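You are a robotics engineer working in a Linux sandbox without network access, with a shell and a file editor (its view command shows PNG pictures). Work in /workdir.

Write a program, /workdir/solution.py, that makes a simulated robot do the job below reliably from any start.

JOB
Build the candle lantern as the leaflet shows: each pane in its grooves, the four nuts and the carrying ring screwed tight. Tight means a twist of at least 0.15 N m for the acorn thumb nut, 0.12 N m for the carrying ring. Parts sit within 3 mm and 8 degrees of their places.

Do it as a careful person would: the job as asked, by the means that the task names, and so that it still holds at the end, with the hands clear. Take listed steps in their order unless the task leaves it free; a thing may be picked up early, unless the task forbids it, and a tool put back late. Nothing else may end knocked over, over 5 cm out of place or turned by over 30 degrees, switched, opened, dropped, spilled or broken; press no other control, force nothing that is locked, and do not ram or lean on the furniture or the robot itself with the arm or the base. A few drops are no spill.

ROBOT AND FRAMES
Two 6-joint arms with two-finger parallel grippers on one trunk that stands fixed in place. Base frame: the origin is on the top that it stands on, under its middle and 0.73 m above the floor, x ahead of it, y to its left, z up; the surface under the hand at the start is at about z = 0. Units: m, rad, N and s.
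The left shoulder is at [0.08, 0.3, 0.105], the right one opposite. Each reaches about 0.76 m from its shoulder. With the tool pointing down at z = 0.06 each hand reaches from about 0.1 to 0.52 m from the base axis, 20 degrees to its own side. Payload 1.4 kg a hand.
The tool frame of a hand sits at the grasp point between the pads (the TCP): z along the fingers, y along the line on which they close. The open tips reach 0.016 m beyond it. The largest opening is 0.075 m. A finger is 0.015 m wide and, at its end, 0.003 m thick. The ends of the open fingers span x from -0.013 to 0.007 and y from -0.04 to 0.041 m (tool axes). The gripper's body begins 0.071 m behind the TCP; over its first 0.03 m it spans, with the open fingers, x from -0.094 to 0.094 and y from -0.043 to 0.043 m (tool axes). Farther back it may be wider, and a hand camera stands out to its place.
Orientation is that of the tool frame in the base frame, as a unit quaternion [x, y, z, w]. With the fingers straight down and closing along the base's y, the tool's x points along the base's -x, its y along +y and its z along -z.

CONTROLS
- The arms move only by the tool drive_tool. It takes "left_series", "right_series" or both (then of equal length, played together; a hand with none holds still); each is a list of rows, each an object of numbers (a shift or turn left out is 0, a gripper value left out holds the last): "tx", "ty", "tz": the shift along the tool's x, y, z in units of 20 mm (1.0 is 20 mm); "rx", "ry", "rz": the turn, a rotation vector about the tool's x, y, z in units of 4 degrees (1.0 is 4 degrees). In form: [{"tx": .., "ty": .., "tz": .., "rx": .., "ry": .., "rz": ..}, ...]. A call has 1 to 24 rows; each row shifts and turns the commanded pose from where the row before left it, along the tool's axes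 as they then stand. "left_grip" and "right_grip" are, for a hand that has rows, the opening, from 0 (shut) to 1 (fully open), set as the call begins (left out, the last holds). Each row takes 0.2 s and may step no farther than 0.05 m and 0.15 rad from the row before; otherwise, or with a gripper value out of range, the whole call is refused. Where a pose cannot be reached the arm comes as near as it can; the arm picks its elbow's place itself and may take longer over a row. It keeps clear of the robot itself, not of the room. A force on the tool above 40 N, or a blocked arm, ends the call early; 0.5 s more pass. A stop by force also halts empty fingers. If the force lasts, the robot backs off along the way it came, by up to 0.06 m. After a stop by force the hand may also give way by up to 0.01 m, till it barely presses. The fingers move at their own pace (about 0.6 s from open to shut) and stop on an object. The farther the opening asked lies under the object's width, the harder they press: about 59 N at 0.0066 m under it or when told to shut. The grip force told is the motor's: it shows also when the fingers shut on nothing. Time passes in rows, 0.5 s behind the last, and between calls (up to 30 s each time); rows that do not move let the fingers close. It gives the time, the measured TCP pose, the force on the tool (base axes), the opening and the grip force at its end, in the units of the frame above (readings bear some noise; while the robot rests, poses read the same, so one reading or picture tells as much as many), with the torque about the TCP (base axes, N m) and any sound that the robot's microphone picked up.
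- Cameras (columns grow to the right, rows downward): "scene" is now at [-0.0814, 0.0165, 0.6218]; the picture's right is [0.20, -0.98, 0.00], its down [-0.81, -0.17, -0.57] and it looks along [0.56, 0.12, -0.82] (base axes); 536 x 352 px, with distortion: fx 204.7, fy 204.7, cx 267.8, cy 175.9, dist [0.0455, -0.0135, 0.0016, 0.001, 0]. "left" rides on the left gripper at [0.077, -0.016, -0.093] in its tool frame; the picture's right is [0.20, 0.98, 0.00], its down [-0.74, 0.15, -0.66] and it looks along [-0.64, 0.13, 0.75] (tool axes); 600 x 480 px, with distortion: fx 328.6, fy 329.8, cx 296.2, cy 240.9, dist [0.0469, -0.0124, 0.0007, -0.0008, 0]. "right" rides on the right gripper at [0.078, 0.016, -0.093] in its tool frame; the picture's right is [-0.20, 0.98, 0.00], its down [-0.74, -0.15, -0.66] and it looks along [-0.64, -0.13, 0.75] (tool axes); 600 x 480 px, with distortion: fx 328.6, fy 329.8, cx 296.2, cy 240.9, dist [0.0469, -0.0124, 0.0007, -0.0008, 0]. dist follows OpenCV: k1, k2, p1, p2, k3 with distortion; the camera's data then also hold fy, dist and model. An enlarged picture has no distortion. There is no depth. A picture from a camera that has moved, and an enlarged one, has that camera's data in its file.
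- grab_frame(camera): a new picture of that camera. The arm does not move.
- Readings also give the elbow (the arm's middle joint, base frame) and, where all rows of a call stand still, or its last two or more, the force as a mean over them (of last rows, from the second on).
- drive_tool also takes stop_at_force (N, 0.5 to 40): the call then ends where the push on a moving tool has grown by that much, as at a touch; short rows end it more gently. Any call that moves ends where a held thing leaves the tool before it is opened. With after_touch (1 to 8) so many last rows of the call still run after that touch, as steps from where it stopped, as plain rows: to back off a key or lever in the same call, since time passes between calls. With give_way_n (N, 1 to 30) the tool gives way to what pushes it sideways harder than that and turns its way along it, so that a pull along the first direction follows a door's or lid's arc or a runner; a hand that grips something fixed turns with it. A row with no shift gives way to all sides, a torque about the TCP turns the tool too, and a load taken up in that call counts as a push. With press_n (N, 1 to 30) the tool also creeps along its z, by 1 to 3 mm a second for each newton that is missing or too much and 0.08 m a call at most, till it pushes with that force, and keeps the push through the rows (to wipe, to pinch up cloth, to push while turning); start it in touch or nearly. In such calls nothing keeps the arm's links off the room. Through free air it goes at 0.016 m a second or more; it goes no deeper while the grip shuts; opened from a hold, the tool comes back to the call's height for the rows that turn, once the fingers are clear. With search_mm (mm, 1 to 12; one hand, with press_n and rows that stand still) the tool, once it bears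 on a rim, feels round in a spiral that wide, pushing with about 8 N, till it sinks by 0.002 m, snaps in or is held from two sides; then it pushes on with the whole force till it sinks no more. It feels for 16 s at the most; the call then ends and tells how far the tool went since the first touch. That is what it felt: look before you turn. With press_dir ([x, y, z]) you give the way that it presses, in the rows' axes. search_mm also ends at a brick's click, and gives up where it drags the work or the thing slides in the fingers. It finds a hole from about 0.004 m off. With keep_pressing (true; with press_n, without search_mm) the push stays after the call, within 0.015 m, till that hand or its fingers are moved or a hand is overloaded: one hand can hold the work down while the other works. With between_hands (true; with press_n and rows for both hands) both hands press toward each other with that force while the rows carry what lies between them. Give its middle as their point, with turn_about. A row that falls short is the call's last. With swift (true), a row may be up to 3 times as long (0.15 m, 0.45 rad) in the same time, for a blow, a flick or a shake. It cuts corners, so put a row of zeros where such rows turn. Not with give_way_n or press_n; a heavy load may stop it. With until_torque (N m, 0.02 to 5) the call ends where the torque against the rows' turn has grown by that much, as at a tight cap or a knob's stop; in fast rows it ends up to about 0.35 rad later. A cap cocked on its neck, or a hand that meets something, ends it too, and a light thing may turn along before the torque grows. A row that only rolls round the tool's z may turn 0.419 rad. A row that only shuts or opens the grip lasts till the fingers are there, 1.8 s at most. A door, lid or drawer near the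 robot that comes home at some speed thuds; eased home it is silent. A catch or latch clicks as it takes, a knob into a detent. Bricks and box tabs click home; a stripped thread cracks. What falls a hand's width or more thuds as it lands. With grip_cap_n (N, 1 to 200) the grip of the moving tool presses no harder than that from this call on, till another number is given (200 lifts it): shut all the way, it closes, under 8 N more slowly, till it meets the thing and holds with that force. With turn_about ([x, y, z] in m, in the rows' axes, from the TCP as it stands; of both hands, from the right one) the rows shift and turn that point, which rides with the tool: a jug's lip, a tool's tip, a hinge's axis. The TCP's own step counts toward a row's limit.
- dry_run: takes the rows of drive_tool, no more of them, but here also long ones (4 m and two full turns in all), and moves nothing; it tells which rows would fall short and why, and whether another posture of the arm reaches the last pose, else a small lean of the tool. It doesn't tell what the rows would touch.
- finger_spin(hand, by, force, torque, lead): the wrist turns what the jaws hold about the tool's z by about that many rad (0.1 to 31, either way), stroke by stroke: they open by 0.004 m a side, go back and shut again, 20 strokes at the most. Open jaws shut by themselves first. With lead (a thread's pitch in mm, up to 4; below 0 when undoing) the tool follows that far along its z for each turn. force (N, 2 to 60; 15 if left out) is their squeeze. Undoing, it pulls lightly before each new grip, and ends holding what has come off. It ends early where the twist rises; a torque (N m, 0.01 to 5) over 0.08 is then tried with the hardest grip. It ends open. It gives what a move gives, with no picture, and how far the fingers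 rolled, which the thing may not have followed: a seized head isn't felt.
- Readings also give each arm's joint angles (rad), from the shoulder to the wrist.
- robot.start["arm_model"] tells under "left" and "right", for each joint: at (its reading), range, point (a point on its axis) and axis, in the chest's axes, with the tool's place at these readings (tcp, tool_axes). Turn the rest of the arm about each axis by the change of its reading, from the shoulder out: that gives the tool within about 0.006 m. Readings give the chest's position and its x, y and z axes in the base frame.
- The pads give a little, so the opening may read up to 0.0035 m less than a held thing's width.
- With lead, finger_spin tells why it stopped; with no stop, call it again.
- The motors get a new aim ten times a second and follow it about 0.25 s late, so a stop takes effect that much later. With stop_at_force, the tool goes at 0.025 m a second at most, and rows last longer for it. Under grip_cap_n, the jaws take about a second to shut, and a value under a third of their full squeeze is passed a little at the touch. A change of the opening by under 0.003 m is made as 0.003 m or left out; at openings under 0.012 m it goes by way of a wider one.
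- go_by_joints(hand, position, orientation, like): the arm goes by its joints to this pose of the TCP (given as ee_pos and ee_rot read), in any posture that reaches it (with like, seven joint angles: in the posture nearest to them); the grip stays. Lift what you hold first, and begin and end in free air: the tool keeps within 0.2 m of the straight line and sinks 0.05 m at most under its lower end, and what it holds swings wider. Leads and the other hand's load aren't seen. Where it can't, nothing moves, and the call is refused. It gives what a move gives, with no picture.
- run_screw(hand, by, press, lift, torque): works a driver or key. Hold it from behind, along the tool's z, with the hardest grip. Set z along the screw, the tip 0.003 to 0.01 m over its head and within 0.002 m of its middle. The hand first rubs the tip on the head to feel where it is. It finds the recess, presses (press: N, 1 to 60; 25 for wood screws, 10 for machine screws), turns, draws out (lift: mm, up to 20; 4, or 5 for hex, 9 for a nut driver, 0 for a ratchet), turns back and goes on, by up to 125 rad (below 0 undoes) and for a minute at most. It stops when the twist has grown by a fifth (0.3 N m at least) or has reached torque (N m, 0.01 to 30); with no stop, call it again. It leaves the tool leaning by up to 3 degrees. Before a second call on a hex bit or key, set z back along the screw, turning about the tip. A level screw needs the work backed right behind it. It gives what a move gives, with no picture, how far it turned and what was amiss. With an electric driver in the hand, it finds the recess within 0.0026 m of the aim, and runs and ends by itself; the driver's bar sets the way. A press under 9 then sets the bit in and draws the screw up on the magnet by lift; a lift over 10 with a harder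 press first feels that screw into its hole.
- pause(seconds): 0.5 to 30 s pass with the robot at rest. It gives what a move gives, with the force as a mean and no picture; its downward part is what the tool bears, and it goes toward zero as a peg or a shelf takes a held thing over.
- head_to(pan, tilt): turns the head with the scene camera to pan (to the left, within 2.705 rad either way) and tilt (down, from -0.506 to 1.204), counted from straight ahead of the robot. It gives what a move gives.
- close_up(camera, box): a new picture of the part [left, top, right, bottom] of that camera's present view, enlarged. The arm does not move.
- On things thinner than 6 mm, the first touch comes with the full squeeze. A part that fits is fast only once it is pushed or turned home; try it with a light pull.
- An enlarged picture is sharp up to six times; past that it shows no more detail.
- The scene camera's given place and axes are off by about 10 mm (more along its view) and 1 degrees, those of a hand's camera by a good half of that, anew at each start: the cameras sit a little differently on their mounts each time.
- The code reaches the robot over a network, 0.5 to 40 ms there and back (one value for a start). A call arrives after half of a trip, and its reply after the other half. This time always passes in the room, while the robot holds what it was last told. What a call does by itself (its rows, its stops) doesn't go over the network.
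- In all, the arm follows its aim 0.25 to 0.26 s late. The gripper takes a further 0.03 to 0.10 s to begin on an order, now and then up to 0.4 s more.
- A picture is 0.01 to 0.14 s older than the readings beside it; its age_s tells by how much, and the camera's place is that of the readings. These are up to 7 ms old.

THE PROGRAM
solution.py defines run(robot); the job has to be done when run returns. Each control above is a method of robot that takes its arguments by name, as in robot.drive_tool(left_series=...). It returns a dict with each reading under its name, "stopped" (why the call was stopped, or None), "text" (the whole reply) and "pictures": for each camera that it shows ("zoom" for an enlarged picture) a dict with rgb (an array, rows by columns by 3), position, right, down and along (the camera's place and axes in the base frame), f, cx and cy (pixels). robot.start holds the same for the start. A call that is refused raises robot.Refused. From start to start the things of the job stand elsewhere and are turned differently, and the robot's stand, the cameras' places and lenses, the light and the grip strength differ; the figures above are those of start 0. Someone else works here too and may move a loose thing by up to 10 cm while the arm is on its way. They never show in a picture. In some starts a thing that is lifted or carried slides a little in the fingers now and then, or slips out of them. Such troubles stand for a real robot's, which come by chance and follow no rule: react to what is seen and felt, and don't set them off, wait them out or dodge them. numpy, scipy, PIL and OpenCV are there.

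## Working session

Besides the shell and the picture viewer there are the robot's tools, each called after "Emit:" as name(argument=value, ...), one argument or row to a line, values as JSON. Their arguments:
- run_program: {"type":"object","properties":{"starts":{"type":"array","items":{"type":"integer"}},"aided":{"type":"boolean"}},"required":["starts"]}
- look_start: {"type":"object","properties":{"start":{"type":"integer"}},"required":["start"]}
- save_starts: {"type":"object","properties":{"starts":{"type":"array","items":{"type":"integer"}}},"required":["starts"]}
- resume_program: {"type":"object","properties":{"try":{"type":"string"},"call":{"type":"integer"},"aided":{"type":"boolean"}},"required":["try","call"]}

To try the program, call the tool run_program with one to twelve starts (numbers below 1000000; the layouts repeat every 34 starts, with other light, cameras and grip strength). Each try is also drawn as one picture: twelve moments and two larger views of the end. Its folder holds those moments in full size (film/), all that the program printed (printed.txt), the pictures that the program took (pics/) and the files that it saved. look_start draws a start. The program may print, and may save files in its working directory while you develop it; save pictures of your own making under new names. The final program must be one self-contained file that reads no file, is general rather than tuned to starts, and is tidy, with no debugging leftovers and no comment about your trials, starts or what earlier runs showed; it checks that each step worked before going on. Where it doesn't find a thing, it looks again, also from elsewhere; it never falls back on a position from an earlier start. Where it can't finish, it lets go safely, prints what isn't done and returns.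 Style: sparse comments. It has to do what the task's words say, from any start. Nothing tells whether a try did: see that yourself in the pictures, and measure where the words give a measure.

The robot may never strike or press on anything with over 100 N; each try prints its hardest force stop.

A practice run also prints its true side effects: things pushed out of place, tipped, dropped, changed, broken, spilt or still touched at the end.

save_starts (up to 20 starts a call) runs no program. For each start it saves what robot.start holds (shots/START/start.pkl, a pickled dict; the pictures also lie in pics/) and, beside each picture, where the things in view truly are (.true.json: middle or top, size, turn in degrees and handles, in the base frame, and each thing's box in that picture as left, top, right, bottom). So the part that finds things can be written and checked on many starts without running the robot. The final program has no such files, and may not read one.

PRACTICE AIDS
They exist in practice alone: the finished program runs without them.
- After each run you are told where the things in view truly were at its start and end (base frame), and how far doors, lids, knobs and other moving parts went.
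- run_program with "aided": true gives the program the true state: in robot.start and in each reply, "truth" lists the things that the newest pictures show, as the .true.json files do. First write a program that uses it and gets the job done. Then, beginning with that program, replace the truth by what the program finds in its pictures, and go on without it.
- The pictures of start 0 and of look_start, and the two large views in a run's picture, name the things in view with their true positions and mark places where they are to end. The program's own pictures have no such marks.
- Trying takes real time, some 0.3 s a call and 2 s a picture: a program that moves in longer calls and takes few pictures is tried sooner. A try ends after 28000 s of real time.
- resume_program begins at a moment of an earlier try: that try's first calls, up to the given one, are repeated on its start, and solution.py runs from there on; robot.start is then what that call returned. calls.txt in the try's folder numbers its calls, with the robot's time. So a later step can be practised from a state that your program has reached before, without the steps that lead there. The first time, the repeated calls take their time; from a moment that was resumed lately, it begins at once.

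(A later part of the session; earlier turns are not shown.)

```bash
cd /workdir && cat src/35_kin.py src/40_arm.py
```

```text
# -------------------------------------------------------------- kinematics

JOINT_AXES = Z, Y, Y, Y, X, Z
LINKS = shift(0.02), shift(z=0.2641), shift(-0.06, 0, 0.245), shift(z=0.0741), np.eye(4), shift(0.044, 0, 0.1662)
SHOULDER = {side: shift(0.06, 0.3 * side, 0.105) for side in (1, -1)}
LIMITS = {side: np.array([sorted((-3.019 * side, 2.583 * side)), (-1.536, 2.059), (0.035, 3.054), (-1.536, 1.536),
                          (-1.536, 1.536), (-2.059, 2.059)]).T for side in (1, -1)}


def chain(side, q):
    """The frames of the six joints and of the tool."""
    T, frames = SHOULDER[side], []
    for k, (axis, link) in enumerate(zip(JOINT_AXES, LINKS)):
        frames.append(T @ turn(axis, q[..., k]))
        T = frames[-1] @ link
    return frames + [T]


def joints_for(side, T):
    """Joint angles for tool poses; a pose beyond reach gets a stretched elbow."""
    wrist = (T @ inv(LINKS[5]))[..., :3, 3] - SHOULDER[side][:3, 3]
    q1 = np.arctan2(wrist[..., 1], wrist[..., 0])
    M = turn(Z, -q1) @ T
    pitch = (np.arctan2(M[..., 0, 2], M[..., 2, 2]) + 1) % (2 * PI) - 1
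    out = np.hypot(wrist[..., 0], wrist[..., 1]) - 0.02 - 0.0741 * np.sin(pitch)
    up = wrist[..., 2] - 0.0741 * np.cos(pitch)
    a, b = 0.2641, np.hypot(0.06, 0.245)
    bend = np.arccos(np.clip((out ** 2 + up ** 2 - a * a - b * b) / (2 * a * b), -1, 1))
    q2 = np.arctan2(out, up) - np.arctan2(b * np.sin(bend), a + b * np.cos(bend))
    q3 = bend + np.arctan2(0.06, 0.245)
    return np.stack([q1, q2, q3, pitch - q2 - q3, -np.arcsin(np.clip(M[..., 1, 2], -1, 1)),
                     np.arctan2(M[..., 1, 0], M[..., 1, 1])], -1)


def slack(side, q):
    """How far the joints are from their limits and the arm from being stretched or leaning far back."""
    low, high = LIMITS[side]
    return np.minimum(np.minimum(q - low, high - q).min(-1), np.minimum(q[..., 2] - 0.6, q[..., 1] + 0.85))
# -------------------------------------------------------------------- arms

OPEN = 0.075
ROW_KEYS, ROW_UNITS = ("tx", "ty", "tz", "rx", "ry", "rz"), spread(20, 20, 20, 4, 4, 4)
# Standard deviations of joint offsets, joint give under weight, the shoulder's place and the camera's mount.
ARM_ERRORS = np.r_[DEG * np.array([0.7, 0.7, 0.7, 2.5, 2.5, 2.5]),
                   0, 0.002, 0.003, 0.012, 0.02, 0, spread(5, 5, 3, 0.6, 0.6, 0.6), spread(3.5, 3.5, 7, 0.5, 0.5, 0.5)]
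REACH = np.array([1, 1, 0.6, 0.08, 0.08, 0.04])
HEAD_ERRORS = spread(6, 6, 12, 0.8, 0.8, 0.8)
MASSES = (1, 0.9, (0, 0, 0.13)), (2, 0.9, (-0.05, 0, 0.13)), (3, 0.75, (0, 0, 0.07)), (5, 0.7, (0, 0, 0.07))


class Lost(Trouble):
    """A thing is not where it was thought to be."""


class Camera:
    def __init__(self, robot, name, frame):
        self.robot, self.name, self.frame = robot, name, frame
        self.whole = View(robot.start["pictures"][name], frame)
        self.told = self.whole.told

    def sees(self, points, border=3):
        local = apply(inv(self.frame.pose), points)
        return (local[..., 2] > 0.03) & self.whole.inside(self.whole.pixel(local), border)

    def take(self, box=None):
        if box is None:
            picture = self.robot.grab_frame(camera=self.name)["pictures"][self.name]
        else:
            picture = self.robot.close_up(camera=self.name, box=[int(b) for b in box])["pictures"]["zoom"]
        view = View(picture, self.frame)
        self.told = view.told
        return view

    def look(self, points=None):
        """A picture, enlarged as far as these points allow."""
        seen = () if points is None else points[self.sees(points, -20)]
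        if len(seen) < 2:
            return self.take()
        uv, size = self.whole.project(seen), self.whole.size
        share = max(((np.ptp(uv, axis=0) * 1.1 + 16) / size).max(), 1 / 6)
        if share > 0.8:
            return self.take()
        corner = np.clip((uv.min(0) + uv.max(0) - share * size) / 2, 0, size * (1 - share))
        return self.take(np.r_[corner, corner + share * size])


class Arm:
    """One arm. Poses are true ones as far as known; joint angles are those of the motors."""

    def __init__(self, robot, name, side):
        self.robot, self.name, self.side = robot, name, side
        self.errors = np.zeros(len(ARM_ERRORS))
        self.hand = Frame(name + " hand", shape=HANDS[side])
        self.fingers = [Frame("finger", parent=self.hand, shape=FINGERS[s]) for s in (1, -1)]
        self.links = [Frame("link", shape=shape) for shape in ARM_LINKS.values()]
        self.pedestal = Frame("pedestal", SHOULDER[side], shape=PEDESTAL)
        self.bodies = [self.hand, *self.fingers, *self.links]
        self.grasp = Frame("grasp", parent=self.hand)
        self.camera = Camera(robot, name, Frame(name + " camera", parent=self.hand))
        self.load, self.held_gap = None, 0
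        self.fix = np.eye(4)
        self.read(robot.start)
        self.mount = inv(chain(side, self.q)[-1]) @ self.camera.told
        self.camera.frame.T = self.mount
        self.aim, self.lag = self.q, np.zeros(6)

    def bend(self, q, errors):
        frames, torque = chain(self.side, q), np.zeros(np.shape(q))
        for link, mass, centre in MASSES:
            point = frames[link][..., :3, :3] @ centre + frames[link][..., :3, 3]
            for k in range(1, link + 1):
                lever, axis = point - frames[k][..., :3, 3], frames[k][..., :3, JOINT_AXES[k]]
                torque[..., k] += 9.8 * mass * (lever[..., 0] * axis[..., 1] - lever[..., 1] * axis[..., 0])
        return errors[..., :6] + errors[..., 6:12] * torque

    def seat(self, errors):
        return SHOULDER[self.side] @ from_twist(errors[..., 12:18]) @ inv(SHOULDER[self.side])

    def frames(self, q, errors=None):
        errors = self.errors if errors is None else errors
        seat = self.seat(errors)
        return [seat @ T for T in chain(self.side, q + self.bend(q, errors))]

    def joints(self, poses):
        true = joints_for(self.side, inv(self.seat(self.errors)) @ poses)
        return true - self.bend(true - self.errors[:6], self.errors)

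    def update(self, q):
        self.q = q
        frames = self.frames(q)
        self.hand.T = self.fix @ frames[-1]
        for link, k in zip(self.links, ARM_LINKS):
            link.T = frames[k]

    def read(self, reply):
        pose = shift(*reply[self.name + "_ee_pos"])
        pose[:3, :3] = Rotation.from_quat(reply[self.name + "_ee_rot"]).as_matrix()
        self.update(joints_for(self.side, pose))
        self.gap = reply[self.name + "_finger_gap"]
        self.squeeze = reply[self.name + "_finger_force"]
        self.force = np.array(reply[self.name + "_ft_force"])
        self.torque = np.array(reply[self.name + "_ft_torque"])
        for finger, side in zip(self.fingers, (1, -1)):
            finger.T = shift(y=side * self.gap / 2)

    def snapshot(self, points):
        """A view that stays where it was taken when the arm moves on."""
        view = self.camera.look(points)
        view.frame = Frame("eye", self.camera.frame.pose)
        return view

    def trust(self):
        """Keeps what a fit found for the hand's pose, until the arm travels on."""
        self.fix = self.hand.T @ inv(self.frames(self.q)[-1])

    def send(self, path, gap=None, **options):
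        """Plays one row for each set of joint angles; tells whether the call was stopped."""
        for first in range(0, len(path), 24):
            part = path[first:first + 24]
            pose, rows = chain(self.side, self.aim)[-1], []
            for goal in chain(self.side, np.array(part))[-1]:
                step = to_twist(inv(pose) @ goal).round(4)  # the controller's resolution
                rows.append(dict(zip(ROW_KEYS, (step / ROW_UNITS).tolist())))
                pose = pose @ from_twist(step)
            options[self.name + "_series"] = rows
            if gap is not None:
                options[self.name + "_grip"] = float(np.clip(gap / OPEN, 0, 1))
            reply = self.robot.drive_tool(**options)
            self.read(reply)
            stopped = reply["stopped"] or ("out of reach" in reply["text"] and "out of reach")
            self.aim = self.q if stopped else joints_for(self.side, pose)
            if self.load and (self.gap < self.held_gap - 0.0025 or self.squeeze < 0.5):
                raise Lost(f"the {self.load.name} slipped out of the fingers")
            if stopped:
                return stopped
        return None

    def play(self, path, pace=1.0, **options):
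        """Follows a dense joint path with a soft start and end."""
        path = np.r_[[self.aim], path]
        poses = chain(self.side, path)[-1]
        steps = to_twist(inv(poses[:-1]) @ poses[1:])
        length = np.max([norm(steps[:, :3]) / 0.045, norm(steps[:, 3:]) / 0.135, abs(np.diff(path, axis=0)).max(1) / 0.2], 0)
        length = np.r_[0, np.cumsum(length / pace + 1e-9)]
        count = int(length[-1] + min(1.5, 2 * length[-1])) + 1
        share = np.minimum(1, (np.minimum(np.arange(count), np.arange(count)[::-1]) + 1) / 2.6)
        while share.max() / share.sum() * length[-1] > 1:
            share = np.insert(share, len(share) // 2, 1)
        at = np.cumsum(share) / share.sum() * length[-1]
        return self.send(np.column_stack([np.interp(at, length, column) for column in path.T]), **options)

    def follow(self, poses, pace=0.3, **options):
        return self.play(self.joints(inv(self.fix) @ poses) + self.lag, pace, **options)

    @property
    def commanded(self):
        return self.fix @ self.frames(self.aim - self.lag)[-1]

    def glide(self, goal, pace=0.3, **options):
        """Moves the tool straight to the goal."""
        return self.follow(between(self.commanded, goal, np.linspace(0, 1, 21)[1:]), pace, **options)

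    def settle(self, goal, within=0.0008, tries=3, tip=None):
        """Goes to the goal through free air and makes up for friction and sag; a tip is a point in the tool's frame."""
        if norm(to_twist(inv(goal) @ self.commanded) * REACH) > within / 2:
            self.glide(goal)
        for attempt in range(tries):
            miss = norm(to_twist(inv(goal) @ self.hand.pose) * REACH)
            log("settle", self.name, mmdeg(to_twist(inv(goal) @ self.hand.pose)), self.lag * 1000)
            if tip is not None:
                miss = max(miss / 3, norm((apply(goal, tip) - apply(self.hand.pose, tip))[:2]))
            if miss < within:
                break
            self.lag += (0.9 if miss > 0.002 else 0.55) * (self.aim - self.q - self.lag)
            self.send([self.joints(inv(self.fix) @ goal) + self.lag])

    def grip(self, gap, force=200, rows=2):
        self.send(np.tile(self.aim, (rows, 1)), gap, grip_cap_n=force)

    def ends(self, hand, gap, headroom=0):
        """Pose, shape and safety margin of the gripper's parts; headroom is granted under the fingers."""
        fingers = [(shift(z=headroom) @ hand @ shift(y=side * gap / 2), FINGERS[side], 0) for side in (1, -1)]
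        return [(hand, self.hand.shape, 0.002)] + fingers

    def clearance(self, q, points, gap=None, load=None, headroom=0):
        """How far the arm keeps from the points, the table and itself; load is a shape and its pose in the hand."""
        frames = self.frames(q)
        ends = self.ends(frames[-1], self.gap if gap is None else gap, headroom)
        if load is not None:
            ends.append((frames[-1] @ load[1], load[0], 0))
        with_pedestal = np.r_[points, apply(self.pedestal.pose, PEDESTAL.cloud)]
        room = [shape.nearest(frames[k], points) - 0.008 for k, shape in ARM_LINKS.items()]
        room = [np.min(room, 0) * FAR / (FAR - 0.008)]
        for T, shape, margin in ends:
            corners = apply(T, shape.corners)
            room += [shape.nearest(T, with_pedestal) - margin, corners[..., 2].min(1) - margin,
                     ARM_LINKS[1].distance(apply(inv(frames[1]), corners)).min(1)]
        room += [apply(frames[k], ARM_LINKS[k].corners)[..., 2].min(1) - 0.02 for k in (2, 3)]
        return np.min(room, 0)


class Calibration:
    """Finds the errors of the arms and of the scene camera from sightings of the base."""

    def __init__(self, arms, head, base):
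        self.arms, self.head, self.base = arms, head, base
        self.sightings, self.mounts = [], []
        self.places = []
        self.head_error = np.zeros(6)
        self.base_moved()

    def base_moved(self):
        self.places.append(np.r_[self.base.T[:2, 3], yaw_of(self.base.T)])

    @staticmethod
    def weight(information, floor):
        return np.linalg.cholesky(np.linalg.inv(np.linalg.inv(information + np.eye(6)) + np.diag(floor ** 2))).T

    def add_mount(self, arm, information):
        self.mounts.append((arm, arm.camera.frame.T, self.weight(information, spread(0.2, 0.2, 0.5, 0.1, 0.1, 0.1))))

    def add(self, arm, information):
        """Notes where a camera (the scene's without an arm) was fitted to be, relative to the base."""
        camera = arm.camera if arm else self.head
        self.sightings.append((arm, arm.q if arm else None, len(self.places) - 1, inv(self.base.pose) @ camera.frame.pose,
                               self.weight(information, spread(0.4, 0.4, 0.5, 0.08, 0.08, 0.08))))

    def split(self, x):
        n = len(ARM_ERRORS)
        return {arm: x[..., k * n:k * n + n] for k, arm in enumerate(self.arms)}, x[..., 2 * n:2 * n + 6], x[..., 2 * n + 6:]

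    def misses(self, x):
        errors, head, places = self.split(x)
        bases = flat(places[:, 0::3], places[:, 1::3], places[:, 2::3])
        out = []
        for owner in (*self.arms, None):
            some = [s for s in self.sightings if s[0] is owner]
            if not some:
                continue
            _, q, place, seen, weight = map(np.array, zip(*some))
            if owner:
                e = errors[owner]
                camera = owner.frames(q, e[:, None])[-1] @ (owner.mount @ from_twist(e[:, 18:]))[:, None]
            else:
                camera = (self.head.told @ from_twist(head))[:, None]
            out.append((weight @ to_twist(inv(bases[:, place] @ seen) @ camera)[..., None])[..., 0])
        for arm, seen, weight in self.mounts:
            out.append((to_twist(inv(seen) @ arm.mount @ from_twist(errors[arm][:, 18:])) @ weight.T)[:, None])
        return np.concatenate(out, 1)

    def solve(self):
        sigma = np.r_[ARM_ERRORS, ARM_ERRORS, HEAD_ERRORS, np.tile([0.05, 0.05, 0.3], len(self.places))]
        x = np.concatenate([arm.errors for arm in self.arms] + [self.head_error] + self.places)
        mean = np.r_[np.zeros(len(x) - 3 * len(self.places)), np.ravel(self.places)]
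        for tolerance in (100, 20, 5, 4):
            misses = self.misses(x + np.r_[np.zeros((1, len(x))), np.diag(sigma * 1e-3)])
            trust = 1 / np.sqrt(1 + np.sum(misses[0] ** 2, 1, keepdims=True) / tolerance ** 2)
            J = ((misses[1:] - misses[0]) * trust * 1e3).reshape(len(x), -1)
            gradient = J @ (misses[0] * trust).ravel() + (x - mean) / np.maximum(sigma, 1e-9)
            x = x - sigma * np.linalg.solve(J @ J.T + np.eye(len(x)), gradient)
        errors, self.head_error, places = self.split(x)
        self.places = list(places.reshape(-1, 3))
        self.base.T = flat(*self.places[-1])
        self.head.frame.T = self.head.told @ from_twist(self.head_error)
        for arm in self.arms:
            arm.errors, arm.fix = errors[arm], np.eye(4)
            arm.camera.frame.T = arm.mount @ from_twist(arm.errors[18:])
            arm.update(arm.q)
        return norm(misses[0])
```

```bash
cd /workdir && cat src/50_detect.py src/60_bench.py
```

```text
# ----------------------------------------------------------- finding things

WORKSPACE = np.array(list(itertools.product((-0.1, 0.66), (-0.66, 0.66), (0, 0.1))))
LYING = shift(-POST_LENGTH / 2, 0, POST_HALF) @ turn(Y, PI / 2) @ turn(Z, PI)
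IN_SLOT = spread(0.7, 0.4, 0.1, 2.5, 0.2, 0.3)
COUNTS = {"roof": 1, "pane": 4, "post": 4, "socket": 1, "candle": 1, "ring": 1, "nut": 4}
# How each part can stand on the table, and the turns that change its look.
RESTS = {"base": (np.eye(4), degrees(0, 85, 5)), "roof": (np.eye(4), degrees(0, 85, 5)),
         "post": (LYING, degrees(-90, 85, 5)),
         "socket": (np.eye(4), [0]), "candle": (np.eye(4), [0]), "nut": (np.eye(4), [0]),
         "ring": (np.eye(4), degrees(0, 165, 15)), "rack": (np.eye(4), degrees(0, 355, 5)),
         "pane": (np.eye(4), degrees(0, 175, 5))}


def table_grid(step):
    return np.column_stack(grid(*(np.arange(WORKSPACE[0, k], WORKSPACE[-1, k], step) for k in (X, Y)), [0.0]))


def quadratic(u, v):
    return np.stack([1 + 0 * u, u, v, u * u, u * v, v * v], -1)


def freedom(part, mm, deg):
    """Standard deviations of the pose of a part that rests on the table."""
    up = abs(part.pose[2, :3]) > 0.7
    sigma = np.r_[np.where(up, 0.1, mm) * MM, np.where(up, deg, 0.1) * DEG]
    if part.name == "pane":
        sigma[3] = 2.5 * DEG
    return sigma


class Finder:
    """Looks for parts in one view by their colour and outline."""

    def __init__(self, view, known):
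        self.view, self.known = view, list(known)
        logs = np.log(cv2.GaussianBlur(view.rgb.astype(np.float32), (0, 0), 0.8) + 10)
        floor = self.in_sight(table_grid(0.01))
        if len(floor) < 20:
            raise Trouble("the table is out of sight")
        uv = view.project(floor)
        seen, terms = view.sample(uv[None], logs)[0], quadratic(*(uv / view.size - 0.5).T)
        off = seen - np.median(seen, 0)
        for tolerance in (0.2, 0.12, 0.1):
            weighted = terms.T / (1 + np.sum(off ** 2, 1) / tolerance ** 2) ** 2
            surface = np.linalg.solve(weighted @ terms + np.diag([0, 1, 1, 3, 3, 3]), weighted @ seen)
            off = seen - terms @ surface
        table = quadratic(*np.meshgrid(*[np.linspace(-0.5, 0.5, 40)] * 2)) @ surface
        r, g, b = np.moveaxis(logs - cv2.resize(table.astype(np.float32), view.size), 2, 0)
        light, red, yellow = (r + g + b) / 3, r - g, g - b
        self.maps = {DARK: ramp(-light, 0, 0.35) * ramp(-yellow, 0.02, 0.11),
                     COPPER: ramp(red, 0.12, 0.26) * ramp(red - yellow, -0.08, 0.04),
                     BRASS: ramp(yellow, 0.08, 0.24) * ramp(yellow - red, -0.05, 0.07),
                     WAX: ramp(light - 2 * red, 0.1, 0.3) * ramp(-red, -0.02, 0.03)}
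        self.maps[AMBER] = self.maps[BRASS]

    @property
    def eye(self):
        return self.view.frame.pose[:3, 3]

    def in_sight(self, points, image=None):
        local = apply(inv(self.view.frame.pose), points)
        uv = self.view.pixel(local)
        keep = (local[:, 2] > 0.04) & self.view.inside(uv)
        if image is not None:
            keep[keep] = image[tuple(np.rint(uv[keep]).astype(int).T[::-1])] > 0.35
        points, solids = points[keep], Solids(self.known, self.known, None)
        first = [solids.cast(self.eye, part)[0] for part in np.array_split(points, len(points) // 1500 + 1)]
        return points[np.concatenate(first) > norm(points - self.eye)]

    def guesses(self, shape, rests, count):
        """The poses at which the picture best shows the shape's material inside its outline and none outside."""
        stuff, anchor = shape.stuff[0], shape.core
        image, size = self.maps[stuff], norm(np.ptp(shape.corners, axis=0))
        step = np.clip(size / 40, 0.0015, 0.004)
        seeds = self.in_sight(table_grid(step) + [0, 0, apply(rests[0], anchor)[2]], cv2.blur(image, (5, 5)))
        cells = np.unique(np.floor(seeds / 0.06), axis=0, return_inverse=True)[1].ravel()
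        found = []
        for cell in np.unique(cells):
            points = seeds[cells == cell]
            if len(points) < 6:
                continue
            middle, uv = points.mean(0), np.rint(self.view.project(points)).astype(np.int32)
            for rest in rests:
                body = Frame("guess", shift(*middle - apply(rest, anchor)) @ rest, shape=shape)
                bands = self.bands(body, max(step, 0.0018)) - self.view.project(middle)
                index = np.clip(uv[:, None, None] + np.rint(bands).astype(np.int32), 0, self.view.size - 1)
                score = image[index[..., 1], index[..., 0]].mean(2) @ [1, -1]
                found.append((score.max(), shift(*points[score.argmax()] - middle) @ body.T))
        best = []
        for score, T in sorted(found, key=lambda item: -item[0]):
            if score > 0.3 and len(best) < count and all(norm(apply(T, anchor) - apply(B, anchor)) > 0.018 for _, B in best):
                best.append((score, T))
        return best

    def bands(self, body, width):
        rows, _, faint = visible_outline(body, self.eye, Solids([body], clear=None))
        rows = rows[(rows[:, 9] == body.shape.stuff[0]) & ~faint]
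        if body.shape.stuff[0] == WAX:  # in the shade it looks like the table
            height = apply(body.T, rows[:, :3])[:, 2]
            rows = rows[height > 0.45 * height.max()]
        rows = rows[np.linspace(0, len(rows) - 1, 50).astype(int)]
        points, R = apply(body.T, rows[:, :3]), body.T[:3, :3]
        across = unit(np.cross(rows[:, 3:6] @ R.T, points - self.eye))
        across *= width * np.sign(np.sum(across * (rows[:, 6:9] @ R.T), 1))[:, None]
        return self.view.project(np.array([points - across, points + across]))

    def confirm(self, parts, free):
        fit = Fit([self.view], [parts], free, self.known)
        return fit.quality(*parts)

    def find(self, name, count):
        """Up to count parts of this kind, besides the known things."""
        rest, yaws = RESTS[name]
        rated = []
        for score, T in self.guesses(SHAPES[name], turn(Z, yaws) @ rest, count + 3):
            part = Frame(name, T, shape=SHAPES[name])
            quality = self.confirm([part], {part: freedom(part, 3, 4)})
            log("guess", name, score, quality, part.T[:2, 3])
            if quality > 0.5 and score + quality > 1.15:
                rated.append((score + quality, part))
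        parts = []
        for _, part in sorted(rated, key=lambda item: -item[0]):
            inner = apply(part.T, part.shape.core)
            if len(parts) < count and all(f.shape.distance(apply(inv(f.pose), inner)) > 0.003 for f in self.known):
                parts.append(part)
                self.known.append(part)
        return parts

    def find_rack(self, slots):
        """The rack, by the panes that stand in these slots, and those panes."""
        loaded = Shape()
        for T in slots:
            loaded.solid(apply(T, SHAPES["pane"].corners), AMBER, cloud=False)
        loaded.solid(SHAPES["rack"].corners, WOOD, False, False)
        best, found = 1.0, []
        for score, T in self.guesses(loaded, turn(Z, RESTS["rack"][1]), 3):
            rack = Frame("rack", T, shape=SHAPES["rack"])
            panes = [Frame("pane", slot, rack, SHAPES["pane"]) for slot in slots]
            free = {rack: freedom(rack, 4, 3), **{pane: IN_SLOT for pane in panes}}
            quality = self.confirm([rack] + panes, free)
            log("guess", "rack", score, quality, rack.T[:2, 3])
            if score + quality > best:
                best, found = score + quality, [rack] + panes
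        self.known += found
        return found

    def find_leaflet(self):
        """A wall that rises from the near edge of the big white sheet."""
        white = cv2.morphologyEx(np.uint8(self.maps[WAX] > 0.5), cv2.MORPH_CLOSE, np.ones((7, 7)))
        points = table_grid(0.004)
        points = self.in_sight(points[points[:, 0] > 0.4], cv2.morphologyEx(white, cv2.MORPH_OPEN, np.ones((9, 9))))
        edge = np.array([points[points[:, 1] == y][0] for y in np.unique(points[:, 1])])
        if len(edge) < 25:
            return []
        a, b = edge[:-20], edge[20:]
        normals = unit(np.cross(b - a, [0, 0, 1]))
        on_line = abs(np.einsum("kij,kj->ki", edge - a[:, None], normals)) < 0.005
        k = on_line.sum(1).argmax()
        ends = edge[on_line[k]][[0, -1]]
        half = norm(ends[1] - ends[0]) / 2 + 0.015
        corners = [(x + 0.15 * z, y, z) for x in (0, 0.1) for y in (-half, half) for z in (0, 0.3)]
        pose = flat(*ends.mean(0)[:2], np.arctan2(normals[k, 1], normals[k, 0]))
        self.known.append(Frame("leaflet", pose, shape=Shape().solid(corners, PAPER, outline=False)))
        return self.known[-1:]
# ------------------------------------------------------------ moving about

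PARKED = np.array([2.2, 0.3, 1.2, 0.9, 0, 0])
NUDGES = np.array([(0.02, 0, 0.02), (-0.01, 0.017, 0.02), (-0.01, -0.017, 0.02)])
LEVERS = np.array([0.5, 0.5, 0.45, 0.28, 0.2, 0.12])


def above(T, height):
    return shift(z=height) @ T


def cloud_of(frames):
    return np.vstack([apply(f.pose, f.shape.cloud) for f in frames])


def sampled(corners, step=0.012):
    """Joint angles along a path with these corners, and how far along it each lies."""
    length = np.r_[0, np.cumsum(norm(np.diff(corners, axis=0) * LEVERS) + 1e-9)]
    at = np.union1d(np.arange(0, length[-1], step), length)
    return np.column_stack([np.interp(at, length, column) for column in np.transpose(corners)]), at


class Bench:
    """The robot and what it knows of the things around it."""

    def __init__(self, robot):
        self.robot = robot
        self.left, self.right = self.arms = Arm(robot, "left", 1), Arm(robot, "right", -1)
        self.head = Camera(robot, "scene", Frame("scene camera"))
        self.mast = Frame("mast", shape=MAST)
        self.base, self.things = None, []
        self.calibration, self.watching = None, False
        self.rng = np.random.default_rng(1)

    def other(self, arm):
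        return self.right if arm is self.left else self.left

    def bodies(self):
        return self.things + [self.mast] + [b for arm in self.arms for b in arm.bodies + [arm.pedestal]]

    def obstacles(self, arm, ignore=(), with_other=True):
        other = self.other(arm)
        frames = [f for f in self.things if f not in ignore and f is not arm.load] + [self.mast, other.pedestal]
        return cloud_of(frames + (other.bodies if with_other else []))

    def route(self, arm, goal, gap):
        points = self.obstacles(arm)
        load = arm.load and (arm.load.shape, inv(arm.hand.pose) @ arm.load.pose)
        first, last = np.minimum(arm.clearance(np.array([arm.q, goal]), points, gap, load), FAR)
        count = 400
        share = np.sort(self.rng.uniform(-0.2, 1.2, (count, 2, 1)).clip(0, 1), 1)
        size = self.rng.uniform(0.1, 1, (count, 1, 1))
        detour = size * ([0, -0.5, -0.5, 0.3, 0, 0] + 0.35 * self.rng.normal(size=(count, 1, 6)))
        vias = arm.q + share * (goal - arm.q) + detour * self.rng.uniform(0.6, 1.4, (count, 2, 6))
        vias = vias[(slack(arm.side, vias) > 0.03).all(1)]
        paths = [np.array([arm.q, goal])] + sorted((np.r_[[arm.q], v, [goal]] for v in vias), key=lambda p: sampled(p, 9)[1][-1])
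        for corners in paths:
            path, at = sampled(corners)
            needed = np.min([0.7 * first + 0.12 * at, 0.7 * last + 0.12 * (at[-1] - at), 0.019 + 0 * at], 0) - 0.001
            if all((arm.clearance(path[k], points, gap, load) > needed[k]).all() for k in (slice(0, None, 6), slice(None))):
                return path
        return None

    def travel(self, arm, goal, gap=None):
        """Goes to these joint angles on a path that keeps clear of everything."""
        if norm((goal - arm.q) * LEVERS) < 0.002 and gap is None:
            return
        arm.fix = np.eye(4)
        arm.update(arm.q)
        width = max(arm.gap, gap or 0)
        path = self.route(arm, goal, width)
        if path is None and not self.is_parked(self.other(arm)) and not self.other(arm).load:
            self.park(self.other(arm))
            path = self.route(arm, goal, width)
        if path is None:
            raise Trouble(f"the {arm.name} arm finds no free way")
        arm.lag = np.zeros(6)
        stopped = arm.play(path[1:], 0.7 if arm.load else 1.0, gap=gap)
        if stopped:
            raise Trouble(f"the {arm.name} arm was stopped on its way: {stopped}")

    @staticmethod
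    def parking(arm):
        return PARKED * [arm.side, 1, 1, 1, 1, 1]

    def is_parked(self, arm):
        return abs(arm.q - self.parking(arm)).max() < 0.1

    def park(self, arm):
        if not self.is_parked(arm):
            self.travel(arm, self.parking(arm))

    def clear_the_view(self):
        """Leaves the start pose upward, before anything is known of the table."""
        for arm in self.arms:
            t = np.linspace(0, 1, 21)[1:]
            place = flat(*arm.hand.pose[:2, 3], arm.q[0], arm.hand.pose[2, 3])
            tilt = turn(Y, -30 * DEG * np.clip(1.15 * t - 0.15, 0, 1))
            rising = arm.joints(above(place, (0.24 - place[2, 3]) * t) @ tilt @ inv(place) @ arm.hand.pose)
            arm.play(np.r_[rising, sampled([rising[-1], self.parking(arm)])[0]])
            self.park(arm)
        self.robot.head_to(pan=0.0, tilt=1.05)
        self.head.frame.T = self.head.take().told

    def panorama(self, focal=600):
        """The table as the scene camera sees it, joined from enlarged pictures."""
        whole = self.head.take()
        uv = np.clip(whole.project(WORKSPACE), 0, whole.size)
        low, high, tile = uv.min(0), uv.max(0), whole.size * whole.f[0] / focal * 1.1
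        counts = np.ceil((high - low - 6) / (tile - 6)).astype(int)
        first = np.floor((low - whole.centre) / whole.f * focal)
        size = np.ceil((high - low) / whole.f * focal).astype(int)
        rgb = np.zeros((size[1], size[0], 3), np.uint8)
        for corner in np.column_stack(grid(*map(np.linspace, low, high - tile, counts))):
            view = self.head.take(np.r_[corner, corner + tile])
            scale = focal / view.f[0]
            matrix = np.c_[scale * np.eye(2), -scale * view.centre - first]
            (u0, v0), (u1, v1) = corner.astype(int), (corner + tile).astype(int)
            gain = np.median(whole.rgb[v0:v1, u0:u1], (0, 1)) / np.median(view.rgb, (0, 1))
            evened = np.clip(view.rgb * gain, 0, 255).astype(np.uint8)
            covered = cv2.warpAffine(np.full(evened.shape[:2], 255, np.uint8), matrix, size) == 255
            rgb[covered] = cv2.warpAffine(evened, matrix, size)[covered]
        axes = dict(zip(("right", "down", "along", "position"), view.told[:3].T))
        return View(dict(rgb=rgb, f=focal, cx=-first[0], cy=-first[1], **axes), self.head.frame)

    def vantages(self, arm, point, distances, count=2500):
        """Joint angles at which the hand camera sees the point past the fingertips."""
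        offset = point - SHOULDER[arm.side][:3, 3]
        heading = np.arctan2(offset[1], offset[0]) + self.rng.uniform(-1.5, 1.5, count)
        poses = tool(heading, self.rng.uniform(-0.2, 1.7, count)) @ turn(Z, self.rng.uniform(-0.9, 0.9, count))
        camera = poses @ arm.camera.frame.T
        ray = camera[:, :3, :3] @ unit(np.array([0, -0.33, 1]))
        poses[:, :3, 3] = point - ray * self.rng.uniform(*distances, (count, 1)) - camera[:, :3, 3]
        q = arm.joints(poses)
        return q[slack(arm.side, q) > 0.08]

    def find_mount(self, arm, view):
        fit = Fit([view], [arm.fingers], {arm.camera.frame: ARM_ERRORS[18:] * 1.3})
        if fit.quality(*arm.fingers) < 0.6:
            fit.undo()
            return False
        self.calibration.add_mount(arm, fit.information(view, *arm.fingers))
        return True

    def sight_base(self, arm, doubt):
        """Fits a picture of the base and adds it to the calibration."""
        points = apply(self.base.pose, self.base.shape.corners)
        view = arm.camera.look(points) if arm else self.head.look(points)
        if arm:
            free = {arm.hand: doubt * spread(3, 3, 3, 0.8, 0.8, 0.8)}
        else:
            free = {self.head.frame: HEAD_ERRORS}
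        fit = Fit([view], [[self.base]], free, self.bodies())
        good = fit.quality(self.base) > 0.55
        log("sight", arm and arm.name, fit.quality(self.base), fit.x, fit=fit, keep=not good)
        if good:
            self.calibration.add(arm, fit.information(view, self.base))
        fit.undo()
        self.misses = self.calibration.solve()
        return good

    def calibrate(self, arm, wanted=8):
        q = self.vantages(arm, apply(self.base.pose, [0, 0, 0.05]), (0.24, 0.36))
        hands = arm.frames(q)[-1]
        eyes = (hands @ arm.camera.frame.T)[:, :3, 3]
        q = q[(eyes[:, 2] > 0.12) & (hands[:, 2, 3] > 0.08) & (hands[:, 0, 3] < 0.5) & (q[:, 1] > -0.6)]
        q = q[arm.clearance(q, np.vstack([self.obstacles(arm) + d for d in NUDGES])) > 0.022]
        chosen, seen = [q[np.argmin(norm(q - np.median(q, 0)))]], 0
        while len(chosen) < wanted + 3:
            chosen.append(q[np.argmax(cdist(q * [1.5, 1.3, 1, 1, 1.2, 0.7], np.multiply(chosen, [1.5, 1.3, 1, 1, 1.2, 0.7])).min(1))])
        spare, chosen = chosen[wanted:], chosen[:wanted]
        while seen < wanted and chosen:
            k = np.argmin(norm((np.array(chosen) - arm.q) * LEVERS)) if seen else 0
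            self.travel(arm, chosen.pop(k))
            if self.sight_base(arm, (4, 2.5, 2, 1.5)[min(seen, 3)]):
                seen += 1
            elif spare:
                chosen.append(spare.pop())
        if seen < 5:
            raise Trouble(f"the {arm.name} camera does not see the base")

    def loose(self, name):
        return [f for f in self.things if f.name == name and (f.parent is None or f.parent.name == "rack")]

    def seated(self, name):
        return [f for f in self.things if f.name == name and f.parent is self.base]

    def survey(self):
        """Finds the base and everything that is neither built in nor held."""
        for arm in self.arms:
            self.park(arm)
        slots = [SLOTS[np.argmin([norm((slot - f.T)[:3, 3]) for slot in SLOTS])] for f in self.loose("pane") if f.parent]
        racks = self.loose("rack")
        self.things = [f for f in self.things if f.parent is not None and f.parent.name != "rack"]
        lantern = [f for f in self.things if f.parent is self.base]
        finder = Finder(self.panorama(), [f for f in self.bodies() if f not in lantern])
        self.things += finder.find_leaflet() + [self.find_base(finder, lantern)]
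        self.things += (finder.find_rack(slots if racks else SLOTS) if slots or not racks else []) or racks
        for name, count in COUNTS.items():
            missing = count - sum(f.name == name for f in self.things)
            if missing > 0:
                self.things += finder.find(name, missing)
        log("survey", {name: len(self.loose(name)) for name in COUNTS})

    def find_base(self, finder, lantern):
        view = finder.view
        if self.base is None:
            found = finder.find("base", 1)
            if not found:
                raise Trouble("the lantern base is nowhere to be seen")
            self.base = found[0]
            Fit([view], [found], {self.head.frame: HEAD_ERRORS, self.base: freedom(self.base, 3, 2)})
            return self.base
        base, before = self.base, self.base.T
        for k in range(2):
            places = [before] if k == 0 else [T @ turn(Z, a) for _, T in finder.guesses(base.shape, turn(Z, RESTS["base"][1]), 2)
                                              for a in degrees(0, 270, 90)]
            rated = []
            for base.T in places:
                quality = finder.confirm([base] + lantern, {base: freedom(base, 3, 2)})
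                rated.append((quality - 0.03 * abs(wrap(yaw_of(base.T) - yaw_of(before))), base.T))
            quality, base.T = max(rated, key=lambda item: item[0], default=(0, before))
            if quality > 0.6:
                finder.known += [base] + lantern
                return base
        base.T = before
        raise Trouble("the lantern is nowhere to be seen")
```

```bash
cd /workdir && cat src/70_handle.py
```

```text
# ---------------------------------------------------------- handling parts

HOVER = 0.045
HAND_DOUBT = spread(0.8, 0.8, 0.8, 0.17, 0.17, 0.17)
STILL = np.eye(4)[None]
ROUND = turn(Z, degrees(0, 345, 15))
FOUR_WAYS = ROUND[::6]
TWO_WAYS = ROUND[::12]


class Hold:
    """The ways to hold one kind of part: poses of the tool in the part's frame."""

    def __init__(self, grips, symmetry, width, gap, force, play):
        self.grips, self.symmetry = grips.reshape(-1, 4, 4), symmetry.reshape(-1, 4, 4)
        self.width, self.gap, self.force, self.play = width * MM, gap * MM, force, play


def pinch(heights, tilts, depth, offsets=(0,)):
    """Tool poses that put the point at each height of the part this far beyond the TCP (mm)."""
    height, tilt, offset = grid(heights, tilts, offsets)
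    return shift(offset * MM, 0, height * MM) @ tool(0, tilt) @ shift(z=-depth * MM)


def either_end(length):
    return np.array([np.eye(4), shift(z=length) @ turn(X, PI)])


USUAL_PLAY = spread(1.5, 0.4, 1.5, 0.7, 2, 0.7)
HOLDS = {
    "socket": Hold(pinch([30.5], degrees(0, 50, 5), 8), ROUND, 42, 52, 25, USUAL_PLAY),
    "candle": Hold(pinch([54], degrees(0, 60, 5), 5), ROUND, 35, 46, 25, USUAL_PLAY),
    "post": Hold(FOUR_WAYS[:, None] @ pinch([98, 113], degrees(-112, 112, 8), 10),
                 turn(Z, PI / 4) @ either_end(POST_LENGTH) @ turn(Z, -PI / 4), 20, 32, 50, spread(1, 0.3, 1, 0.5, 1.5, 0.5)),
    "pane": Hold(pinch([100, 110], degrees(-50, 55, 5), 2, [0, 15]), TWO_WAYS[:, None] @ either_end(PANE_HEIGHT),
                 3, 18, 40, spread(1.5, 0.3, 1.5, 0.5, 1.5, 0.7)),
    "roof": Hold(pinch([59.5], degrees(0, 50, 5), 0), ROUND, 40, 54, 59, spread(1.5, 0.4, 1.5, 0.7, 3, 0.7)),
    "nut": Hold(pinch([14], degrees(0, 50, 5), 5), ROUND, 22, 32, 20, USUAL_PLAY),
    "ring": Hold(pinch([7], degrees(40, 55, 5), 10), ROUND, 26, 36, 25, USUAL_PLAY),
}
PASSED_BY_HAND = "post", "pane"


def stacked(poses, top, step=0.015):
    """The poses on the way up from each pose."""
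    return above(poses[..., None, :, :], np.linspace(0, top, int(top / step) + 2))


def backed(poses, distance):
    return poses @ shift(z=-distance)


class Choice:
    """For each grip of a part: how easy it is for an arm at the best of some poses, and that pose."""

    def __init__(self, arm, ease, poses):
        self.arm, self.ease, self.poses = arm, ease.max(0), poses[ease.argmax(0)]


def common_grip(firsts, lasts):
    """The ease, the choices and the grip with which one arm best does both."""
    plans = []
    for first, last in zip(firsts, lasts):
        ease = np.minimum(np.minimum(first.ease, last.ease), 1) + 0.05 * last.ease * (first.ease > 0.2)
        plans.append((ease.max(), first, last, ease.argmax()))
    return max(plans, key=lambda plan: plan[0])


class Handler(Bench):
    """Picks parts up, passes them on and sets them down."""

    def ease(self, arm, ways, gap, ignore):
        """How comfortably the hand can follow each way: below 0.2 not at all, 1 well."""
        q = arm.joints(ways)
        score = np.minimum(slack(arm.side, q).min(-1) / 0.3, 1.5)
        score[abs(np.diff(q, axis=-2)).max((-1, -2)) > 1] = -1
        good = score > 0.2
        if good.any():
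            room = arm.clearance(q[good].reshape(-1, 6), self.obstacles(arm, ignore, False), gap, headroom=0.008)
            room = room.reshape(good.sum(), -1).min(1) / 0.012
            score[good] = 0.9 * np.minimum(score[good], room) + 0.05 * (score[good] + room)
        return score

    def choices(self, part, poses, top=HOVER, turns=STILL):
        """The choice of each arm for moving the part up from these poses and through these turns."""
        hold = HOLDS[part.name]
        tools = poses[:, None, None] @ turns @ hold.grips[:, None]
        ways = stacked(tools, top, 0.025).reshape(tools.shape[:2] + (-1, 4, 4))
        downward = tools[:, :, 0, 2, 2] < -np.cos(57 * DEG)
        choices = []
        for arm in self.arms:
            ease = np.zeros(downward.shape)
            ease[downward] = self.ease(arm, ways[downward], hold.gap, [part])
            choices.append(Choice(arm, ease, poses))
        return choices

    def locate(self, arm, part, doubt):
        """Finds a part anew with the hand's camera; the doubt about its place is in mm."""
        view = arm.camera.look(np.vstack([cloud_of([part]) + 3 * doubt * MM * d for d in np.r_[np.eye(3), -np.eye(3)]]))
        holder = self.other(arm)
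        held = holder.load is part
        free = {holder.grasp: HOLDS[part.name].play} if held else {part: freedom(part, doubt, 3)}
        fit = Fit([view], [[part]], {**free, arm.hand: doubt * HAND_DOUBT}, self.bodies())
        log("locate", part.name, fit.quality(part), *map(mmdeg, (fit.x * fit.sigmas).reshape(-1, 6)), fit=fit)
        if fit.quality(part) < 0.5:
            fit.undo()
            if not held:
                raise Lost(f"the {part.name} is not where it was")
        arm.trust()
        return view

    def reach(self, arm, goal, gap=None):
        """Travels to a tool pose, sending the other arm away if it is near."""
        other = self.other(arm)
        if not other.load and norm(cloud_of(other.bodies) - goal[:3, 3]).min() < 0.3:
            self.park(other)
        self.travel(arm, arm.joints(goal), gap)

    def pick(self, arm, part, grip, away=above):
        self.reach(arm, away(part.pose @ grip, HOVER), HOLDS[part.name].gap)
        self.locate(arm, part, 4)
        arm.settle(away(part.pose @ grip, 0.028), 0.0015)
        self.locate(arm, part, 2)
        arm.settle(away(part.pose @ grip, 0.028), 0.0015)
        arm.settle(part.pose @ grip, 0.0012, 2)
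        log("at grip", mmdeg(to_twist(inv(part.pose @ grip) @ arm.hand.pose)))
        if not self.close_on(arm, part):
            arm.grip(HOLDS[part.name].gap)
            arm.glide(away(arm.commanded, HOVER))
            raise Lost(f"the fingers missed the {part.name}")

    def close_on(self, arm, part):
        hold = HOLDS[part.name]
        arm.grip(0, hold.force)
        log("gripped", part.name, arm.gap * 1000, arm.squeeze)
        if not max(hold.width - 0.005, 0.0008) < arm.gap < hold.width + 0.002:
            return False
        part.attach(arm.grasp)
        part.T = shift(y=-apply(part.T, part.shape.core)[Y]) @ part.T
        arm.load, arm.held_gap = part, arm.gap
        return True

    def let_go(self, arm, parent=None):
        part, arm.load = arm.load, None
        if part.parent is arm.grasp:
            part.attach(parent)
        arm.grasp.T = np.eye(4)
        arm.grip(HOLDS[part.name].gap)

    def rise(self, arm, height, pace=0.4):
        """Goes straight up as far as the arm can, by this height at most."""
        way = stacked(arm.commanded, height, 0.005)
        way = way[np.cumprod(slack(arm.side, arm.joints(way)) > 0.03, dtype=bool)]
        if len(way) > 1:
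            arm.follow(way, pace)

    def take(self, choice, k, part):
        """Picks up a resting part with the k-th grip."""
        part.put(choice.poses[k])
        self.pick(choice.arm, part, HOLDS[part.name].grips[k])
        self.rise(choice.arm, 0.13)
        return choice.arm

    def meeting(self, giver, part, grip, wishes):
        """The best way to pass on a part held with this grip: rating, giver's pose, symmetry and taker's grip."""
        taker, hold = self.other(giver), HOLDS[part.name]
        way, k = grid(np.arange(len(hold.symmetry)), np.flatnonzero(wishes > 0.2))
        grips = inv(grip) @ hold.symmetry[way] @ hold.grips[k]
        points = np.vstack([apply(T, shape.cloud) for T, shape, _ in giver.ends(np.eye(4), hold.gap)])
        room = np.min([shape.nearest(T, points) for T, shape, _ in taker.ends(grips, hold.gap)], 0)
        worth = np.minimum(np.minimum(wishes[k], 1), (room - 0.006) / 0.012)
        best = np.argsort(-worth - 0.2 * self.rng.random(len(k)))[:min(30, np.sum(worth > 0.2))]
        x, y, z, pitch, yaw, roll = self.rng.uniform((0.22, -0.15, 0.2, 0.6, -1.2, -1.7), (0.48, 0.15, 0.42, 2.9, 1.2, 1.7), (1200, 6)).T
        hands = flat(x, y, np.arctan2(y - 0.3 * giver.side, x - 0.06), z) @ turn(Y, pitch) @ turn(X, yaw) @ turn(Z, roll)
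        ease = np.minimum(*(slack(giver.side, giver.joints(backed(hands, d))) for d in (0, HOVER))) / 0.3
        hands, ease = hands[ease > 0.5], ease[ease > 0.5, None]
        for d in (0, HOVER):
            ease = np.minimum(ease, slack(taker.side, joints_for(taker.side, backed(hands[:, None] @ grips[best], d))) / 0.4)
        rating = np.minimum(ease, worth[best]) + 0.1 * (np.minimum(ease, 1.5) + worth[best] - 2)
        things = cloud_of([f for f in self.things if f is not part] + [self.mast])
        for i, j in zip(*np.unravel_index(np.argsort(-rating, None)[:min(40, np.sum(rating > 0.15))], rating.shape)):
            q = giver.joints(backed(hands[i], np.array([0, HOVER])))
            links = np.vstack([apply(giver.frames(q[0])[n], shape.cloud) for n, shape in ARM_LINKS.items()])
            others = taker.joints(backed(hands[i] @ grips[best[j]], np.array([0, HOVER])))
            if (giver.clearance(q, things, hold.gap, (part.shape, inv(grip))).min() > 0.02
                    and taker.clearance(others, np.r_[things, links], hold.gap).min() > 0.02):
                return rating[i, j], hands[i], hold.symmetry[way[best[j]]], k[best[j]]
        return 0, None, None, None

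    def passes(self, part, firsts, lasts):
        """The best plan with one or two hand-overs: rating, first choice and grip, meetings and last choice."""
        hold, best = HOLDS[part.name], (0,)
        outward = np.clip(-hold.grips[:, 2, 2] / 0.7, 0, 1)
        tries = [(min(a.ease[k], b.ease.max(), 1) * (0.5 if a.arm is b.arm else 1), a, k, b)
                 for a in firsts for b in lasts for k in np.flatnonzero(a.ease > 0.2)]
        tries.sort(key=lambda t: -t[0] - 0.3 * outward[t[2]] - 3 * hold.grips[t[2], 2, 3])
        for limit, first, k, last in tries[:30]:
            if 0.75 * limit < best[0]:
                continue
            arm, grip, meetings = first.arm, k, []
            for wishes in [outward, last.ease][first.arm is not last.arm:]:
                rating, *meeting, grip = self.meeting(arm, part, hold.grips[grip], wishes)
                limit, arm = min(limit, rating), self.other(arm)
                if limit <= best[0]:
                    break
                meetings.append((*meeting, grip))
            else:
                best = limit, first, k, meetings, last
        return best

    def hand_over(self, giver, hand, way, k):
        taker, part = self.other(giver), giver.load
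        self.reach(giver, hand)
        part.T = part.T @ way
        self.pick(taker, part, HOLDS[part.name].grips[k], backed)
        self.let_go(giver)
        giver.glide(backed(giver.commanded, HOVER), 0.5)
        return taker

    def fetch(self, part, seats, top, turns=STILL):
        """Brings the part to this height over one of its seats, which are given in the base's frame."""
        firsts = self.choices(part, part.pose @ HOLDS[part.name].symmetry)
        lasts = self.choices(part, self.base.pose @ seats, top, turns)
        ease, first, last, k = common_grip(firsts, lasts)
        possible = min(max(c.ease.max() for c in choices) for choices in (firsts, lasts))
        log("plan", part.name, ease, first.arm.name, [c.ease.max().round(2) for c in firsts + lasts])
        meetings = []
        if ease < 0.5 * min(possible, 1) and part.name in PASSED_BY_HAND:
            plan = self.passes(part, firsts, lasts)
            log("passes", plan[0])
            if plan[0] > max(ease, 0):
                ease, first, k, meetings, last = plan
        elif ease < 0.5 * min(possible, 1) and self.move_within_reach(part, firsts, lasts, ease):
            return self.fetch(part, seats, top, turns)
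        if ease < 0.2:
            raise Trouble(f"no arm can bring the {part.name} to its place")
        arm = self.take(first, k, part)
        for hand, way, k in meetings:
            arm = self.hand_over(arm, hand, way, k)
        seat = inv(self.base.pose) @ last.poses[k]
        self.reach(arm, self.hand_for(arm, self.base.pose @ above(seat, top)))
        return arm, seat

    def hand_for(self, arm, pose):
        """The tool pose that puts the held part at this pose."""
        return pose @ inv(arm.grasp.T @ arm.load.T)
```

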